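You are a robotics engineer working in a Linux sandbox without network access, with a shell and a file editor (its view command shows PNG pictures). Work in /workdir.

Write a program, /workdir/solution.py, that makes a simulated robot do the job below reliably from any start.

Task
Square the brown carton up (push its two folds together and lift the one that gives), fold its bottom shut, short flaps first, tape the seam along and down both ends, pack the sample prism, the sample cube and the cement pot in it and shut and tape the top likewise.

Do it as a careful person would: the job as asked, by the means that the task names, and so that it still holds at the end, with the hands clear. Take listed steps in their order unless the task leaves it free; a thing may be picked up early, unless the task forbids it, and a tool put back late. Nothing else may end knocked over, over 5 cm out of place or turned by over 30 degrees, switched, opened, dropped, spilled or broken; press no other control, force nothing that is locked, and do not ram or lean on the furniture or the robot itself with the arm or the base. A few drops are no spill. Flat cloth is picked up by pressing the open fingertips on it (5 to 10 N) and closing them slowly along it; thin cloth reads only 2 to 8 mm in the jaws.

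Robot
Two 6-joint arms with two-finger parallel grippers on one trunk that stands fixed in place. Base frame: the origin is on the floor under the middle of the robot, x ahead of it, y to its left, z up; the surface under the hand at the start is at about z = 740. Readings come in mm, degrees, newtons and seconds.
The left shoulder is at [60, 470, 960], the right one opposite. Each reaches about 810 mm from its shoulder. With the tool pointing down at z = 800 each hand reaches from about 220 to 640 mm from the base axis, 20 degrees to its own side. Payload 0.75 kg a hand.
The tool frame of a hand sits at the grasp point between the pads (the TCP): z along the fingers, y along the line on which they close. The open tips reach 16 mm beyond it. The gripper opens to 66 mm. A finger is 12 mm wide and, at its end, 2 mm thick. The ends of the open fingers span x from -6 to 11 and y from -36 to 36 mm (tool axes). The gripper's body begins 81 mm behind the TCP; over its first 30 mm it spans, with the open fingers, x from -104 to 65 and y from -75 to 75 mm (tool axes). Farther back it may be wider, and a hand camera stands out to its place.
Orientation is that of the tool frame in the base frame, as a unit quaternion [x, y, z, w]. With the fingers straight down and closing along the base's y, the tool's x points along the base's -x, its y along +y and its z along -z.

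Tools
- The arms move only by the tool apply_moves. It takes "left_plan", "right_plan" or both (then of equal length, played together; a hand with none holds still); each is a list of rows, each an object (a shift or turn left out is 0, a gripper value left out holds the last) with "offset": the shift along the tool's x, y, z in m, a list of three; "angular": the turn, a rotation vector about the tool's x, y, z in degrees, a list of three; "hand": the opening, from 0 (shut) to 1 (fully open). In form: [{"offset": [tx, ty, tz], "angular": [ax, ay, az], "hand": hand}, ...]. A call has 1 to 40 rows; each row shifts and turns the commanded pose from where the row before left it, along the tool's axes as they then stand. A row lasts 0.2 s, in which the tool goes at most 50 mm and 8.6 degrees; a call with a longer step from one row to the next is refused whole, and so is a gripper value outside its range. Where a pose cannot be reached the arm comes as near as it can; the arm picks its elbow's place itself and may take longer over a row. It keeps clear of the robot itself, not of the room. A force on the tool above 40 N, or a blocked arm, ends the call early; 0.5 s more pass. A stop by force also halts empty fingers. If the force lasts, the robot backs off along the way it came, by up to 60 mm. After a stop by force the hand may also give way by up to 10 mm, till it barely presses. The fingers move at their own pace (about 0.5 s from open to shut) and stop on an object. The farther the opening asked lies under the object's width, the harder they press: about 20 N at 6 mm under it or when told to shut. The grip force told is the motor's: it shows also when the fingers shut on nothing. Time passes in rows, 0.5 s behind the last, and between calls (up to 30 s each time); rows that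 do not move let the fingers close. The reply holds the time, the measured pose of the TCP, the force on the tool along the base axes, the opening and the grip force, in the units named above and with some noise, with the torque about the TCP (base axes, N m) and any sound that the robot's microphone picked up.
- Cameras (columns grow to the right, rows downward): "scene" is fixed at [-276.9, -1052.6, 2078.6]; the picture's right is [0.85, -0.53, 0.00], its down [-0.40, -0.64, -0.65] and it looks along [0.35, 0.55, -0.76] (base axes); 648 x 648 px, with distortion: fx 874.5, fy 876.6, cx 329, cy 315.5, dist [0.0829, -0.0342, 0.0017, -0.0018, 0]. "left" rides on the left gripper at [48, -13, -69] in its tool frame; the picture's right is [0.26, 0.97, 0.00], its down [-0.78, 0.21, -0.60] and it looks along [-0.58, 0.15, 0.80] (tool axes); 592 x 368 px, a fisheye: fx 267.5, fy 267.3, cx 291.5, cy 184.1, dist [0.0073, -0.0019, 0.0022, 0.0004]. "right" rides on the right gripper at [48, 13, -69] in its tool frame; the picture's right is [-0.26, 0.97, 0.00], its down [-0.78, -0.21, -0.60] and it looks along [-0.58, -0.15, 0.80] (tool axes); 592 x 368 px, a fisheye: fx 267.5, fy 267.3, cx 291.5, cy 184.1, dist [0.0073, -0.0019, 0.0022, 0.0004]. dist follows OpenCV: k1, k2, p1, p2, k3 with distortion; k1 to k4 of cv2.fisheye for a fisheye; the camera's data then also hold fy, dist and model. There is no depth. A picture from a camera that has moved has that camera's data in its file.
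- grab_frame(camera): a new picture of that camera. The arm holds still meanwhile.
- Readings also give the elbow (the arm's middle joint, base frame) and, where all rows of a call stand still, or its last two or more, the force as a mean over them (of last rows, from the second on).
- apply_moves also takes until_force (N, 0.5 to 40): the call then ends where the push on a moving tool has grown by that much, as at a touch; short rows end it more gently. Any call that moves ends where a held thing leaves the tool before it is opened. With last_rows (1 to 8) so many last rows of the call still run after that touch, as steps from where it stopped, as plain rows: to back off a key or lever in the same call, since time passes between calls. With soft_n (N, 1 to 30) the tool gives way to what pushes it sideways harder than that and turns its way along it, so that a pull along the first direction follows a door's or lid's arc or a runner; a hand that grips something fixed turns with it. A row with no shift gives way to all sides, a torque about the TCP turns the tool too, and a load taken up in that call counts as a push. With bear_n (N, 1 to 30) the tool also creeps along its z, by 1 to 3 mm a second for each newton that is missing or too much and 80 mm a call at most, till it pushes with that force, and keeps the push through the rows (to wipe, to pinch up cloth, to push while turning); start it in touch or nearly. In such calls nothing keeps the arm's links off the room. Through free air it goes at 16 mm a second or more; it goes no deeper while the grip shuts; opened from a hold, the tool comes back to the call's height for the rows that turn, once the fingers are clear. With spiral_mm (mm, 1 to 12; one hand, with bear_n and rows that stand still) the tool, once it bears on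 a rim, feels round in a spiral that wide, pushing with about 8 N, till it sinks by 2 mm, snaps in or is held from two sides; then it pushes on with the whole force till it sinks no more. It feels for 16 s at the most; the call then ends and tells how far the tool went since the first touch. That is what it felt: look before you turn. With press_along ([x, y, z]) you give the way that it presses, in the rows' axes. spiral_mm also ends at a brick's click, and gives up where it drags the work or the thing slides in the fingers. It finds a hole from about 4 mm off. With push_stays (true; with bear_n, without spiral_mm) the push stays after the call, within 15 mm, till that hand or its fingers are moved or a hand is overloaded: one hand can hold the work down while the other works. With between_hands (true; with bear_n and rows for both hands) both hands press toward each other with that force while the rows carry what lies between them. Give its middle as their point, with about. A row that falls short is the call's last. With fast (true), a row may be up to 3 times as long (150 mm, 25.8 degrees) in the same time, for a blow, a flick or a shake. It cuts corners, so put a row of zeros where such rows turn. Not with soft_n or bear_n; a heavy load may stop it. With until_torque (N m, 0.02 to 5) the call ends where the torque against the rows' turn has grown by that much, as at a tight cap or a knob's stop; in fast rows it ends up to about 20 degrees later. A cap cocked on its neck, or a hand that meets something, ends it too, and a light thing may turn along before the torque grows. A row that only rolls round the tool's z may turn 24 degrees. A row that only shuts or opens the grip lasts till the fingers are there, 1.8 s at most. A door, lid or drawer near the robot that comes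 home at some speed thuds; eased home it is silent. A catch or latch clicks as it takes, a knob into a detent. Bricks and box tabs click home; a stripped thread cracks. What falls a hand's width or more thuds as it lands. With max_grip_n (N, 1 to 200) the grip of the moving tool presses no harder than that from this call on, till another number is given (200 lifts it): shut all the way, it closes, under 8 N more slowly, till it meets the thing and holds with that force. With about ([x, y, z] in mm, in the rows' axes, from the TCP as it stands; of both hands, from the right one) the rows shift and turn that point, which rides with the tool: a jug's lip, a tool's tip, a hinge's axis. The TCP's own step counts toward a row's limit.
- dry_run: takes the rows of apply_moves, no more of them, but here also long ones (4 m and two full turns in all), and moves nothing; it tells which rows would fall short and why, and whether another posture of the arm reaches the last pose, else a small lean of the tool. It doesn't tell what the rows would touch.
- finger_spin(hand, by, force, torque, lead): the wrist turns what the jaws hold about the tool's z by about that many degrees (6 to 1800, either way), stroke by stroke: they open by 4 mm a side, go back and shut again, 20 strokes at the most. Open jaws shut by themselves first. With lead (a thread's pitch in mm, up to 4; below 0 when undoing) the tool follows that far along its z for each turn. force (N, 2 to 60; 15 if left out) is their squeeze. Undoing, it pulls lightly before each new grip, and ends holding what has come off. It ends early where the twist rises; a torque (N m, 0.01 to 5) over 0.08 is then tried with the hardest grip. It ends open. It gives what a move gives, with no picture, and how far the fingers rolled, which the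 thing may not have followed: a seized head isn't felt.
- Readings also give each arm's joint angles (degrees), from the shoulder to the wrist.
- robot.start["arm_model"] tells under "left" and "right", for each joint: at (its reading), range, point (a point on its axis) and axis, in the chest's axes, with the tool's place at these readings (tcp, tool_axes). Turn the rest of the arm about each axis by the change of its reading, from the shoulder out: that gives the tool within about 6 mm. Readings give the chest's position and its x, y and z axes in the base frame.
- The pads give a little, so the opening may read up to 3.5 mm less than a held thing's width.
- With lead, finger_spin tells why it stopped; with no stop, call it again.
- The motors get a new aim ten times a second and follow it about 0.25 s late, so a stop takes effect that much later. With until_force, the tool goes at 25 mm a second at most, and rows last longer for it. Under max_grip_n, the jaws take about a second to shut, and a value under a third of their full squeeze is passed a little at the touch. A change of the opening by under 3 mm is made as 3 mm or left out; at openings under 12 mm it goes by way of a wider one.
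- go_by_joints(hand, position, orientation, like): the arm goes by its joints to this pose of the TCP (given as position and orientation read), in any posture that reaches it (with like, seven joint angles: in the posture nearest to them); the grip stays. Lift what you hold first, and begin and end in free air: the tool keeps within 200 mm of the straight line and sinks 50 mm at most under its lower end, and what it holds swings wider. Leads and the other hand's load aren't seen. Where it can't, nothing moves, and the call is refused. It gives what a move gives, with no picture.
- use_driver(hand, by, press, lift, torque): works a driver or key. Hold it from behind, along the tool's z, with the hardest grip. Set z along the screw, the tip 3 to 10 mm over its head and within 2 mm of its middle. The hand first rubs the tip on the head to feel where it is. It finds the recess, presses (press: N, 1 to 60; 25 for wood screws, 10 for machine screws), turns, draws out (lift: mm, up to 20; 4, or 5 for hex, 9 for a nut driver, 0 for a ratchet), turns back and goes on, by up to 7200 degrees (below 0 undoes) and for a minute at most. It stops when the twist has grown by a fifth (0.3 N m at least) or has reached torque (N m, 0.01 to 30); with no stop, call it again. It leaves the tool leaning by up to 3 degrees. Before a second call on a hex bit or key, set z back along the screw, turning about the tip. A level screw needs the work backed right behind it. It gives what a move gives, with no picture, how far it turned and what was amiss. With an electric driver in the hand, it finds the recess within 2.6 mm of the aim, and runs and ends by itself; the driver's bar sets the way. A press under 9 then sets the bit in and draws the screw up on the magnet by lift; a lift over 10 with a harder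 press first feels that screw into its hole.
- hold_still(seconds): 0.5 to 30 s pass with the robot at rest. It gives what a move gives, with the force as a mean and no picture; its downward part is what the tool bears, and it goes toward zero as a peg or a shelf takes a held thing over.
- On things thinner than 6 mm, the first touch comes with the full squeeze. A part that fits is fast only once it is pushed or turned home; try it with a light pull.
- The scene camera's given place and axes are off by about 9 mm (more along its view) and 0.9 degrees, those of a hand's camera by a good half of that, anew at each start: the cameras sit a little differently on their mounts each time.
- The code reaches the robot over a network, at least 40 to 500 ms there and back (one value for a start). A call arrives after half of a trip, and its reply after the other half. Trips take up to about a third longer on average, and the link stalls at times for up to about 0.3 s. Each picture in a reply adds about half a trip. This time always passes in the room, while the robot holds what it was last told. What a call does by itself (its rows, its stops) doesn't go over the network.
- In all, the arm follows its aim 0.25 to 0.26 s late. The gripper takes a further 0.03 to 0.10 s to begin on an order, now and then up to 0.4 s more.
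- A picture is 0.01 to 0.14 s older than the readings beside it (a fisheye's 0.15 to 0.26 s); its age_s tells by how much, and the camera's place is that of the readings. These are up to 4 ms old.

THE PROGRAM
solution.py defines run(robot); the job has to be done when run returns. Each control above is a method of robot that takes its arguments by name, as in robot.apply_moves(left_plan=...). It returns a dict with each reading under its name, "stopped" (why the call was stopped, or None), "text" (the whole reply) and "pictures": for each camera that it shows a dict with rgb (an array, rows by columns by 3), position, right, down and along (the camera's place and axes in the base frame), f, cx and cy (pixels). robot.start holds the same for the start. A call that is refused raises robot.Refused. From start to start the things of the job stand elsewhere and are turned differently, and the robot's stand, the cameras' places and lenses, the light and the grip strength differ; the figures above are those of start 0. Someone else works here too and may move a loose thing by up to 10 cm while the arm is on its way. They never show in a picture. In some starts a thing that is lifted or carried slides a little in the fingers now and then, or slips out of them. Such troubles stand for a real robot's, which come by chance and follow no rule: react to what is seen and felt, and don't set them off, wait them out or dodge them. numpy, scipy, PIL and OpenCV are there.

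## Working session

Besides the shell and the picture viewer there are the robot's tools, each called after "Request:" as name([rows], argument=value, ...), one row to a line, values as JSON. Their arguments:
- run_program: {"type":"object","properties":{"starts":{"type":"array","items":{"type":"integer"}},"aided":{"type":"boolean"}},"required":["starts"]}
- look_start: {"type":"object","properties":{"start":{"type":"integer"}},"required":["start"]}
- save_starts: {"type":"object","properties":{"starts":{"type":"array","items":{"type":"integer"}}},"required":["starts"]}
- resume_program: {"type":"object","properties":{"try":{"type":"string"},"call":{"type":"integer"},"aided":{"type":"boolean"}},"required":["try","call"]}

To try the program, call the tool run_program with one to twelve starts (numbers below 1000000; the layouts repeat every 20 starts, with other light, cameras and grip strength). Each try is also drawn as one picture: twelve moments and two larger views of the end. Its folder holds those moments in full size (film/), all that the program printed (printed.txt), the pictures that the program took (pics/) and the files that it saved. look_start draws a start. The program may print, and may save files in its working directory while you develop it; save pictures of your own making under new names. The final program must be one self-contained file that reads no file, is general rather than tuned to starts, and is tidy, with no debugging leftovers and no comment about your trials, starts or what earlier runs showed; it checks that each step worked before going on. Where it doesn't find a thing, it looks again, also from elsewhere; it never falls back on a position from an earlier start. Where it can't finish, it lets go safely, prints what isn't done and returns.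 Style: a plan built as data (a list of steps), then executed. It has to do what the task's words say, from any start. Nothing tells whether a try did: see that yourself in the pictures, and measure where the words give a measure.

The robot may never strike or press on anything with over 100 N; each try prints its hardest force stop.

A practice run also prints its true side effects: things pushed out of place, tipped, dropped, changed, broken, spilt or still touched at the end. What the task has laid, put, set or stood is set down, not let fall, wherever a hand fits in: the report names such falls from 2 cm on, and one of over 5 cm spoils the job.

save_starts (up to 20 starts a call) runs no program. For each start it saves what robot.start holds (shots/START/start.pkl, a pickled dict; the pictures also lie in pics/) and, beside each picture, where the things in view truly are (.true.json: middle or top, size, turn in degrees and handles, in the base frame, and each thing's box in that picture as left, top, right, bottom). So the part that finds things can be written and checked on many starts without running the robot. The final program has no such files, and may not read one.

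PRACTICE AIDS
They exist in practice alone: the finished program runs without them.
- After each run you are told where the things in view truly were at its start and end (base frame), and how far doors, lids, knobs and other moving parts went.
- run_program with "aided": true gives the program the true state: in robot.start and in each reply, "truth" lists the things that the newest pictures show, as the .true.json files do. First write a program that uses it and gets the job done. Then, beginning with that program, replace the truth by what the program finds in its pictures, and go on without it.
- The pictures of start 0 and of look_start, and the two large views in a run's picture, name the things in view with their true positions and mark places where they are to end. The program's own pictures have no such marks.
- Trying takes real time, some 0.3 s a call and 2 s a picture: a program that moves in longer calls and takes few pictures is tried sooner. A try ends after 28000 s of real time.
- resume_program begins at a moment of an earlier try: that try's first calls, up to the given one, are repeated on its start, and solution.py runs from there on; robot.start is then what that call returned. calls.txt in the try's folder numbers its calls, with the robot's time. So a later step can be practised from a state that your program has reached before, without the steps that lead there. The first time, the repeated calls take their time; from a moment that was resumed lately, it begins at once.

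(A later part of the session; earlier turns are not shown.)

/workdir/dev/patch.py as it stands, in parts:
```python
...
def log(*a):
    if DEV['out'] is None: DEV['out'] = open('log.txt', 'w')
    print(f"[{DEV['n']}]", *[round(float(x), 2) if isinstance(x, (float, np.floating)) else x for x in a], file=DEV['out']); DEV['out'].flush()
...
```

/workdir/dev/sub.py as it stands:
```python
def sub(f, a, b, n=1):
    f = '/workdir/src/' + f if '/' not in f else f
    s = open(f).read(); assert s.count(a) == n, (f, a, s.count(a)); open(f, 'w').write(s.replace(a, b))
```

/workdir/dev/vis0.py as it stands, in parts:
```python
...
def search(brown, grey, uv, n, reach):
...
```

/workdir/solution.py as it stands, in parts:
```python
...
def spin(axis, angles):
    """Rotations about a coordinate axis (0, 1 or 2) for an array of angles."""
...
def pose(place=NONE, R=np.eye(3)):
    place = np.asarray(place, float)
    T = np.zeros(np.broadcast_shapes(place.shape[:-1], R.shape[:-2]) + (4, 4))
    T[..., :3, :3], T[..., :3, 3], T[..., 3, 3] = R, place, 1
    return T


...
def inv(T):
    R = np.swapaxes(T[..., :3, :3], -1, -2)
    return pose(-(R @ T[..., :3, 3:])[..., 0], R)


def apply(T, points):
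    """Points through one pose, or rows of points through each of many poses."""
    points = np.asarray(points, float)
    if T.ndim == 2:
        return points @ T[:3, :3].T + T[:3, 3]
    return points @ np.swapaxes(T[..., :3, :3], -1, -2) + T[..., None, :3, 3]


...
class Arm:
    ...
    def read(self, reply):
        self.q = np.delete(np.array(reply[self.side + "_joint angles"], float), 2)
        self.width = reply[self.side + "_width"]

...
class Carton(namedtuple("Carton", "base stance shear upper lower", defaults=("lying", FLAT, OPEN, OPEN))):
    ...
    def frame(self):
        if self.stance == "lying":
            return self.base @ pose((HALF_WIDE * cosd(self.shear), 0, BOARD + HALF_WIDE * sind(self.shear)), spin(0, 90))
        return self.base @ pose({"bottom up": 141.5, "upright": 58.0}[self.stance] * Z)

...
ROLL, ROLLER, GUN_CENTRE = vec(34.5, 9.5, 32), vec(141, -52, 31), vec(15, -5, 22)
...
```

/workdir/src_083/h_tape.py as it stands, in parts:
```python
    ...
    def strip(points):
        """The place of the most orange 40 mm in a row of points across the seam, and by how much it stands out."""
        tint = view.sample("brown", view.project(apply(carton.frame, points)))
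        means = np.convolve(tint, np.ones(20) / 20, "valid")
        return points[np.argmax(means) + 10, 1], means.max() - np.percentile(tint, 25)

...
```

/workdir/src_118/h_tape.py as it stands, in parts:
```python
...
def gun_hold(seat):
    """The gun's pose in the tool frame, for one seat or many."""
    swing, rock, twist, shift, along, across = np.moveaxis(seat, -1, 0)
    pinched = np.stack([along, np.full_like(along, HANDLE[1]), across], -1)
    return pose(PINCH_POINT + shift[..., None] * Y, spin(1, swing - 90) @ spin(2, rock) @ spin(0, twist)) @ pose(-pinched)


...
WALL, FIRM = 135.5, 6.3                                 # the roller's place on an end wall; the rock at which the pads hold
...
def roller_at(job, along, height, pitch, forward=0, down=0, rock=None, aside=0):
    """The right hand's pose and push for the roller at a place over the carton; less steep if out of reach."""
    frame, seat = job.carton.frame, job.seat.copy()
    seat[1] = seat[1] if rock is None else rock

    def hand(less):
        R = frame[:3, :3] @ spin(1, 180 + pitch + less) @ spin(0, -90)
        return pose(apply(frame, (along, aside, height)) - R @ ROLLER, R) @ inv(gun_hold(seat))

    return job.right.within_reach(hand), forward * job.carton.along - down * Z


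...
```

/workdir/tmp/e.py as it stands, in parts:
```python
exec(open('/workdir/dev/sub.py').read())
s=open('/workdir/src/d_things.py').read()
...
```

```bash
cd /workdir && cat > dev/lat3.py <<'E'
import sys,glob,re,numpy as np,collections
D=collections.OrderedDict()
for t in sys.argv[1:]:
  for d in sorted(glob.glob(f'runs/{int(t):03d}_start*')):
    for l in open(d+'/log.txt'):
        m=re.search(r'roll \(([^)]*)\) sw.*? at \[([^\]]*)\].*?true \[([^\]]*)\]',l)
        if not m: continue
        w=[x.strip() for x in re.sub(r'np.float64\(','',m.group(1)).split(',')][:3]
        a=np.array(m.group(2).split(),float); tr=np.array(m.group(3).split(),float)
        if len(a)==3 and len(tr)==3: D.setdefault(tuple(w),[]).append((a[1],tr[1]))
for k,v in D.items():
    v=np.array(v)
    if len(v)>5: print(k,len(v),'at %.1f sd %.1f | true %.1f sd %.1f max %.0f min %.0f| diff %.1f sd %.1f'%(v[:,0].mean(),v[:,0].std(),v[:,1].mean(),v[:,1].std(),v[:,1].max(),v[:,1].min(),(v[:,1]-v[:,0]).mean(),(v[:,1]-v[:,0]).std()))
E
python3 dev/lat3.py 111 112 118; cat dev/lat2.py | head -30
```

```text
('-156', '70', '-68') 65 at -0.5 sd 1.8 | true 2.3 sd 4.9 max 14 min -10| diff 2.8 sd 4.5
('-156', '40', '-78') 65 at -0.2 sd 2.4 | true 2.7 sd 5.2 max 14 min -10| diff 2.9 sd 4.5
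('-156', '15', '-86') 65 at 0.7 sd 1.9 | true 3.8 sd 5.1 max 17 min -10| diff 3.1 sd 4.7
('-138', '15', '-86') 65 at -0.2 sd 1.8 | true 2.5 sd 4.9 max 16 min -6| diff 2.7 sd 4.4
('-135.5', '15', '-86') 98 at -1.6 sd 2.4 | true 1.2 sd 5.0 max 16 min -11| diff 2.7 sd 4.6
('-135.5', '28', '-82') 65 at -1.0 sd 2.8 | true 2.1 sd 5.6 max 19 min -8| diff 3.2 sd 4.6
('-135.5', '40', '-78') 68 at -1.1 sd 2.8 | true 1.5 sd 5.8 max 19 min -9| diff 2.6 sd 4.5
('-135.5', '50', '-74') 65 at 0.9 sd 2.6 | true 3.5 sd 5.5 max 17 min -7| diff 2.6 sd 4.4
('-135.5', '57', '-70') 65 at 3.1 sd 1.6 | true 5.7 sd 4.8 max 19 min -4| diff 2.6 sd 4.5
('-135.5', '66', '-66') 65 at 2.3 sd 1.6 | true 5.3 sd 4.8 max 17 min -5| diff 3.0 sd 4.7
('-122', '74', '-63') 65 at 1.1 sd 1.7 | true 3.9 sd 4.5 max 15 min -7| diff 2.8 sd 4.5
('-108', '72', '-62') 65 at 0.8 sd 1.9 | true 3.4 sd 5.2 max 18 min -7| diff 2.6 sd 4.7
('-108', '68', '-62') 65 at 0.8 sd 1.8 | true 3.3 sd 5.0 max 17 min -8| diff 2.5 sd 4.6
('-104', '68', '-62') 65 at 0.4 sd 1.8 | true 2.8 sd 4.7 max 15 min -8| diff 2.5 sd 4.5
('-88', '68', '-62') 65 at -0.8 sd 1.6 | true 1.5 sd 4.9 max 15 min -8| diff 2.3 sd 4.7
('-68', '68', '-63') 65 at -1.5 sd 1.6 | true 0.9 sd 4.6 max 14 min -9| diff 2.4 sd 4.6
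('-40', '67', '-62') 65 at 0.2 sd 1.9 | true 2.0 sd 4.5 max 14 min -7| diff 1.8 sd 4.7
('0', '67', '-60') 65 at 0.2 sd 1.5 | true 1.7 sd 4.6 max 13 min -7| diff 1.6 sd 4.7
('40', '67', '-58') 65 at 1.0 sd 2.0 | true 2.3 sd 4.6 max 16 min -6| diff 1.3 sd 4.6
('75', '68', '-52') 65 at 0.5 sd 2.9 | true 0.9 sd 4.4 max 10 min -8| diff 0.5 sd 4.3
('100', '68', '-45') 65 at -0.2 sd 2.5 | true 0.3 sd 4.0 max 11 min -7| diff 0.6 sd 4.1
('112', '68', '-38') 65 at -1.5 sd 2.5 | true 0.4 sd 4.3 max 9 min -13| diff 1.8 sd 3.8
('114', '69', '-35') 65 at -1.3 sd 2.3 | true 0.4 sd 4.1 max 8 min -11| diff 1.7 sd 4.3
('116', '69', '-35') 65 at 0.0 sd 1.9 | true 1.5 sd 4.0 max 9 min -9| diff 1.4 sd 4.2
('120', '72', '-35') 65 at -0.6 sd 1.7 | true 1.1 sd 4.5 max 10 min -9| diff 1.7 sd 4.3
('139', '68', '-35') 65 at -0.1 sd 1.4 | true 1.6 sd 4.5 max 11 min -9| diff 1.6 sd 4.3
('141', '48', '-35') 65 at 1.0 sd 1.5 | true 2.6 sd 4.4 max 11 min -7| diff 1.5 sd 4.2
('135.5', '46', '-35') 130 at 0.0 sd 2.1 | true 0.9 sd 4.7 max 10 min -12| diff 0.9 sd 4.6
('135.5', '36', '-35') 65 at -2.7 sd 2.2 | true -2.2 sd 5.1 max 8 min -13| diff 0.6 sd 4.4
('135.5', '26', '-35') 65 at -1.4 sd 2.3 | true -0.6 sd 5.2 max 9 min -13| diff 0.7 sd 4.4
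('135.5', '15', '-35') 65 at -1.0 sd 2.8 | true -0.6 sd 5.1 max 11 min -12| diff 0.5 sd 4.3
('135.5', '4', '-35') 65 at -1.6 sd 2.7 | true -1.0 sd 5.1 max 10 min -14| diff 0.6 sd 4.4
('135.5', '4', '-42') 65 at -0.6 sd 2.5 | true -0.1 sd 4.9 max 11 min -11| diff 0.5 sd 4.4
('135.5', '4', '-50') 65 at -0.4 sd 2.6 | true -0.2 sd 4.6 max 10 min -9| diff 0.2 sd 4.3
('135.5', '4', '-57') 65 at 1.3 sd 2.9 | true 0.9 sd 4.5 max 10 min -9| diff -0.3 sd 4.9
('170', '2', '-50') 65 at 0.0 sd 2.7 | true -0.0 sd 5.1 max 10 min -13| diff -0.1 sd 4.3
exec(open('/workdir/dev/lib.py').read())
import re,sys
num=lambda s:[float(x) for x in re.findall(r'-?\d+\.?\d*',s)]
ALL=[]
for t in sys.argv[1:]:
  for d in sorted(glob.glob(f'/workdir/runs/{int(t):03d}_start*')):
    D=pickle.load(open(d+'/dev.pkl','rb')); V={v['n']:v for v in D['views']}; row=None; last=None
    for l in open(d+'/log.txt'):
        n=re.match(r'\[(\d+)\]',l); n=n and int(n[1])
        if '=====' in l:
            if row and len(row)>1: print(row[0],' '.join(f'{np.mean(row[1][k]):3.0f}' if row[1].get(k) else '  .' for k in 'ABCDEFG'),*row[2:]); ALL.append([np.mean(row[1].get(k,[np.nan])) for k in 'ABCDEFG'])
            row=[f'{t}:{d.split("start")[1]} {l.split()[3][0]}',{}] if '===== tape' in l else None
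        m=re.search(r'carton (bottom up|upright) \[(.*?)\] (\S+) .*\((\d+), \'(\w*)\', (\d+), (\S+)\) front wall \[(.*?)\] \| true cent \[(.*?)\] yaw (\S+)',l)
        if m and m[4]=='18':
            e,tr=num(m[8]),num(m[9]); dy=(float(m[3])-float(m[10])+90)%180-90
            txt=f'{e[0]-tr[0]:.0f},{e[1]-tr[1]:.0f},{dy:.1f}'
            if row:
                if len(row)==2: row.append(f'| before {last}')
                row.append(f'| {m[6]} {m[7]}: {txt}')
            last=txt
        m=re.search(r'roll \((\S+), (\S+), (\S+), ',l)
        if m and row and n in V:
            a,h=float(m[1]),float(m[2]); v=V[n]; T=v['tools']['right']; g=v['truth']['blue tape gun']; c=v['truth']['brown carton']
            if g['time']!=n: continue
            G=T@true_hold(None,T,g); sh=v['truth'].get('left wall',{}).get('now',88); yaw=(c['yaw']+180)%180-180
            up=row[0][-1]=='t'; C=level(*c['centre'][:2],0,yaw)@pose((0,-86.5 if up else 86.5,0)); p=apply(inv(C)@G,ROLLER)
            k='A' if a<-130 and h<20 else 'B' if a<-130 and h<=50 else None if a<-110 else 'C' if a<-50 else 'D' if a<50 else 'E' if a<115 else None if a<130 or a>140 or h>40 else 'F' if h>20 else 'G'
            if k: row[1].setdefault(k,[]).append(p[1])
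A=np.array(ALL); print('mean',np.nanmean(A,0),'sd',np.nanstd(A,0))
```

```bash
cd /workdir && cat src/e_job.py
```

```text
# ------------------------------------------------------------------------------ what is known

GOODS_PLANE = TopView((190, 760), (-200, 440), 3)
# Where the cameras look for the goods and for the gun, and from above where.
GOODS_OUTLOOKS = (((320, 20), (300, 50)), ((310, 230), (290, 240)), ((530, 240), (480, 260)),
                  ((560, 50), (470, 120)), ((430, 140), (390, 170)))
GUN_OUTLOOKS = (((450, -560), (400, -500)), ((450, -620), (400, -700)))
FALLEN_GUN_OUTLOOKS = (((260, -470), (400, -560)), ((340, -330), (350, -480)))


class Job(Rig):
    """The rig with what is known of the things."""

    def __init__(self, robot):
        super().__init__(robot)
        self.left, self.right = self.arms.values()
        self.unknown = {}                               # regions in which things may stand unseen
        self.edges = None                               # the table's least x and greatest y
        self.carton = None
        self.places = {}                                # of the goods on the table
        self.packed = {}                                # of the goods in the carton, in its base's frame
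        self.gun = self.gun_home = None                 # where the gun lies, and where it lay at first
        self.holds = {}                                 # of held things, in the tool frame
        self.seat = None                                # how the held gun sits between the pads
        self.turning = None                             # the other stance that the carton may have while it is turned
        self.pressing = False                           # whether the left hand holds the long flaps shut

    def obstacles(self):
        boxes = {**super().obstacles(), **self.unknown}
        boxes.update({good.name: good.solid.bounds(self.places[good.name]) for good in GOODS if good.name in self.places})
        if self.carton:
            boxes["carton"] = self.carton.bounds
        if self.gun is not None:
            boxes["gun"] = GUN.bounds(self.gun)
        return boxes

    def forget_hold(self, side):
        arm = self.arms[side]
        arm.load, arm.contact, arm.cargo = (0.0, NONE), FINGERTIP, np.zeros((0, 4))
        del self.holds[side]

    def spot(self, stance):
        """The base pose at which both arms can work on the carton in a stance."""
        x = np.clip(self.edges[0] + 85, 332, 345)
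        if stance == "lying":
            gun, half = GUN.bounds(self.gun_home)
            return level(x, np.clip(gun[1, 3] + np.abs(gun[1, :3]) @ half + 355, -140, -70), TABLE, -90)
        return level(x, -130, TABLE, -90) if stance == "bottom up" else level(x - 3, -80, TABLE, -90)

    def tour(self, side, outlooks, attempt, height=1065):
        """Pictures of the table from above; each further attempt looks from other places."""
        aside = 70 * min(attempt, 1) * heading(100 + 130 * attempt)
        if attempt:
            self.go_home(side)
        views = [self.look("scene")]
        for target, wish in outlooks:
            try:
                views.append(self.look_at(side, vec(*target, TABLE), vec(*wish, height) + aside))
            except Trouble:
                continue
        return views

    def find_goods(self, goods):
        for good in goods:
            self.places.pop(good.name, None)
        self.unknown["low"] = (pose((500, 0, TABLE)), vec(500, 900, 60))
        self.grip("left", 1)
        for attempt, least in enumerate((0.57, 0.51, 0.45)):
            views = self.tour("left", GOODS_OUTLOOKS, attempt)
            self.edges = self.edges or find_table_edges(views)
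            for good in goods:
                others = [(other, self.places[other.name]) for other in GOODS if other.name in self.places]
                place = None if good.name in self.places else find_good(views, good, GOODS_PLANE, others, least)
                if place is not None:
                    self.places[good.name] = place
                    truth_place(good.name, place)  #dev
            missing = [good.name for good in goods if good.name not in self.places]
            if not missing:
                del self.unknown["low"]
                return
        raise Trouble(f"the {' and the '.join(missing)} cannot be found")

    def find_gun(self):
        self.grip("right", 1)
        fallen = self.gun_home is not None
        for attempt in range(3):
            views = self.tour("right", GUN_OUTLOOKS + FALLEN_GUN_OUTLOOKS * fallen, attempt, 1065 + 45 * fallen)
            place = find_gun(views, fallen)
            if place is not None and box_distance(*self.carton.bounds, apply(place, ROLL)) > 0:
                self.gun = place
                truth_place('blue tape gun', place)  #dev
                return
        raise Trouble("the tape gun cannot be found")

    def measure_carton(self, *hands, guesses=None, least=25):
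        """Measures the carton with the scene camera and the cameras of hands, as they stand; gives the pictures."""
        views = [self.look(camera) for camera in ("scene",) + hands]
        best, rating, share = None, 0, 0
        for reach in (18, 130):
            for guess in guesses or [self.carton]:
                carton, found = guess.fitted(views, reach)
                truth_carton(carton, found, reach, hands)  #dev
                expected = not guesses and gap(carton.frame, guess.frame)[0] < 8
                found = found._replace(share=found.share + 0.1 * expected)
                if found.count > least and merit(found, 0.58) > 1.05 * rating:
                    best, rating, share = carton, merit(found, 0.58), found.share
            if share > 0.78:
                break
        if best is None:
            raise Trouble("the carton is not to be seen as expected")
        self.carton = best
        return views

    def glance_at_carton(self, *hands):
        """Measures a carton that a hand holds in its place, if enough of it is in sight."""
        with suppress(Trouble):
            self.measure_carton(*hands, least=55)

    def look_round_carton(self, sides=SIDES, guesses=None):
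        """Measures the carton from well above its ends."""
        centre = (guesses or [self.carton])[0].frame[:3, 3]
        for attempt in range(2):
            for side in sides:
                self.face(side, centre, centre + (60 * attempt, -(230 - 70 * attempt) * SIGN[side], 300))
            try:
                return self.measure_carton(*sides, guesses=guesses)
            except Trouble:
                if attempt:
                    raise

    def approach(self, poses, opening=0, wrist_up=False):
        """Takes hands to poses(carton), and measures the carton from there until it stays as expected."""
        for _ in range(3):
            before, targets = self.carton.frame, poses(self.carton)
            for side, T in targets.items():
                if opening is not None and abs(self.arms[side].width / 66 - opening) > 0.1:
                    self.grip(side, opening)
                self.travel(side, T, wrist_up)
            try:
                self.measure_carton(*targets)
            except Trouble:
                self.look_round_carton(tuple(targets))
                continue
            distance, angle = gap(before, self.carton.frame)
            if distance < 15 and angle < 6:
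                return
        raise Trouble("the carton does not stay in its place")

    def carton_centred(self, slack=1.0):
        distance, angle = gap(self.carton.base, self.spot(self.carton.stance))
        return distance < 27 * slack and angle < 10 * slack

    def approach_at_spot(self, poses, opening=0):
        self.approach(poses, opening)
        if not self.carton_centred(1.5):
            raise Trouble("the carton has been moved off its spot")


def calibrate(job):
    """Finds the flat carton, and by many looks at it the errors of arms and cameras."""
    job.unknown["beyond"] = (pose((650, 0, 870)), vec(200, 900, 140))
    for side, arm in job.arms.items():
        job.swing(side, np.maximum(arm.q - (0, 12, 0, 0, 0, 0), LIMITS[:, 0] + 5))
    job.go_home()
    views = [job.look("scene")]
    for side in SIDES:
        views.append(job.look_at(side, vec(380, -180 - 60 * SIGN[side], TABLE), vec(300, -180 - 150 * SIGN[side], 1180)))
        job.go_home(side)
    sheet = find_sheet(views[:1] * 2 + views)
    far = apply(sheet, grid((-120, 290), (142,), (0,)))[:, 0].max()
    job.unknown = {"beyond": (pose((far + 300, -250, 870)), vec(300, 350, 140)), "low": (pose((500, 0, TABLE)), vec(500, 900, 60))}
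    calibration = Calibration(job, sheet)
    for view in views:
        calibration.add(calibration.update(view))
    for side in SIDES:
        sights = 0
        for q in itertools.islice(calibration.postures(side), 18):
            try:
                job.travel(side, q)
            except Trouble:
                continue
            sights += calibration.add(job.look(side))
            if calibration.more_in_sight(views[0]):
                calibration.add(job.look("scene"))
            if sights == 10:
                break
        job.go_home(side)
        if sights < 6:
            raise Trouble(f"the {side} camera has too few sights of the carton")
    calibration.add(job.look("scene"))
    agreement = calibration.agreement()  #dev
    kept = calibration.weed()
    log('agreement', agreement.min(), agreement.mean(), len(agreement), 'errors', job.left.errors, job.right.errors, calibration.x[36:])  #dev
    if not (kept[0] and kept[-1] and kept.mean() > 0.85):
        raise Trouble("the sights of the carton disagree")
    job.carton, job.margin = Carton(calibration.sheet), 18.0
    truth_carton(job.carton)  #dev


def survey(job):
    job.find_goods(GOODS)
    job.go_home("left")
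    job.find_gun()
    job.gun_home = job.gun
    job.go_home("right")
```

```bash
cd /workdir && python3 - <<'E'
exec(open('dev/sub.py').read())
sub('src/h_tape.py','''    seat[1] = seat[1] if rock is None else rock

    def hand(less):
        R = frame[:3, :3] @ spin(1, 180 + pitch + less) @ spin(0, -90)
        return pose(apply(frame, (along, aside, height)) - R @ ROLLER, R) @ inv(gun_hold(seat))
''','''    seat[1] = seat[1] if rock is None else rock
    give = np.interp(along, (-WALL, WALL), (2.6, 0.6))  # by which the loaded arm stands farther out than it reads

    def hand(less):
        R = frame[:3, :3] @ spin(1, 180 + pitch + less) @ spin(0, -90)
        return pose(apply(frame, (along, aside - give, height)) - R @ ROLLER, R) @ inv(gun_hold(seat))
''',1)
E
dev/build final && wc -l solution.py && grep -nE "log\(|truth|#dev|traceback|pickle|open\(" solution.py | head; python3 - <<'E'
import ast,re,collections
src=open('/workdir/solution.py').read(); t=ast.parse(src)
words=collections.Counter(re.findall(r'[A-Za-z_]\w*',src))
for n in ast.walk(t):
    if isinstance(n,(ast.FunctionDef,ast.ClassDef)) and words[n.name]<2 and not n.name.startswith('__'): print('unused',n.name)
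for n in t.body:
    if isinstance(n,ast.Assign):
        for x in ast.walk(n.targets[0]):
            if isinstance(x,ast.Name) and words[x.id]<2: print('unused',x.id)
    if isinstance(n,(ast.Import,ast.ImportFrom)):
        for a in n.names:
            if words[(a.asname or a.name).split('.')[0]]<2: print('unused import',a.name)
print(max(len(l) for l in src.splitlines()), sum(len(l)>130 for l in src.splitlines()))
E
sed -n 1,40p solution.py
```

```text
2612 solution.py
651:                                "grey": lambda: 0.5 * np.log(total),
993:    def shows_open(self, views, gun):
1732:    if job.carton.upper[[NEAR, FAR]].min() > 70 or was_shut and not shut.shows_open(views, job.gun):
2074:    if tip[2] > TOP + 7 or job.carton.shows_open(views, job.gun):
2455:    if job.carton.shows_open(views, job.gun):
141 10
"""Erects a carton, tapes its bottom, packs three goods in it, then shuts and tapes its top.

The job is the list PLAN at the end of this file; run() works through it. Lengths are in mm,
angles in degrees, forces in N; a pose is a 4 x 4 matrix, in the base frame unless said otherwise.
"""
import itertools
from collections import Counter, namedtuple
from contextlib import suppress
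from copy import copy
from functools import lru_cache

import cv2
import numpy as np
from scipy import ndimage
from scipy.spatial.transform import Rotation

TABLE = 740.0
X, Y, Z = np.eye(3)
NONE = np.zeros(3)


class Trouble(Exception):
    """A step did not go as meant."""


class Refusal(Trouble):
    """The robot refused a call, and nothing has moved."""


# ------------------------------------------------------------------------------------ geometry

def vec(*values):
    return np.array(values, float)


def norm(v):
    return np.linalg.norm(v, axis=-1)


def unit(v):
```

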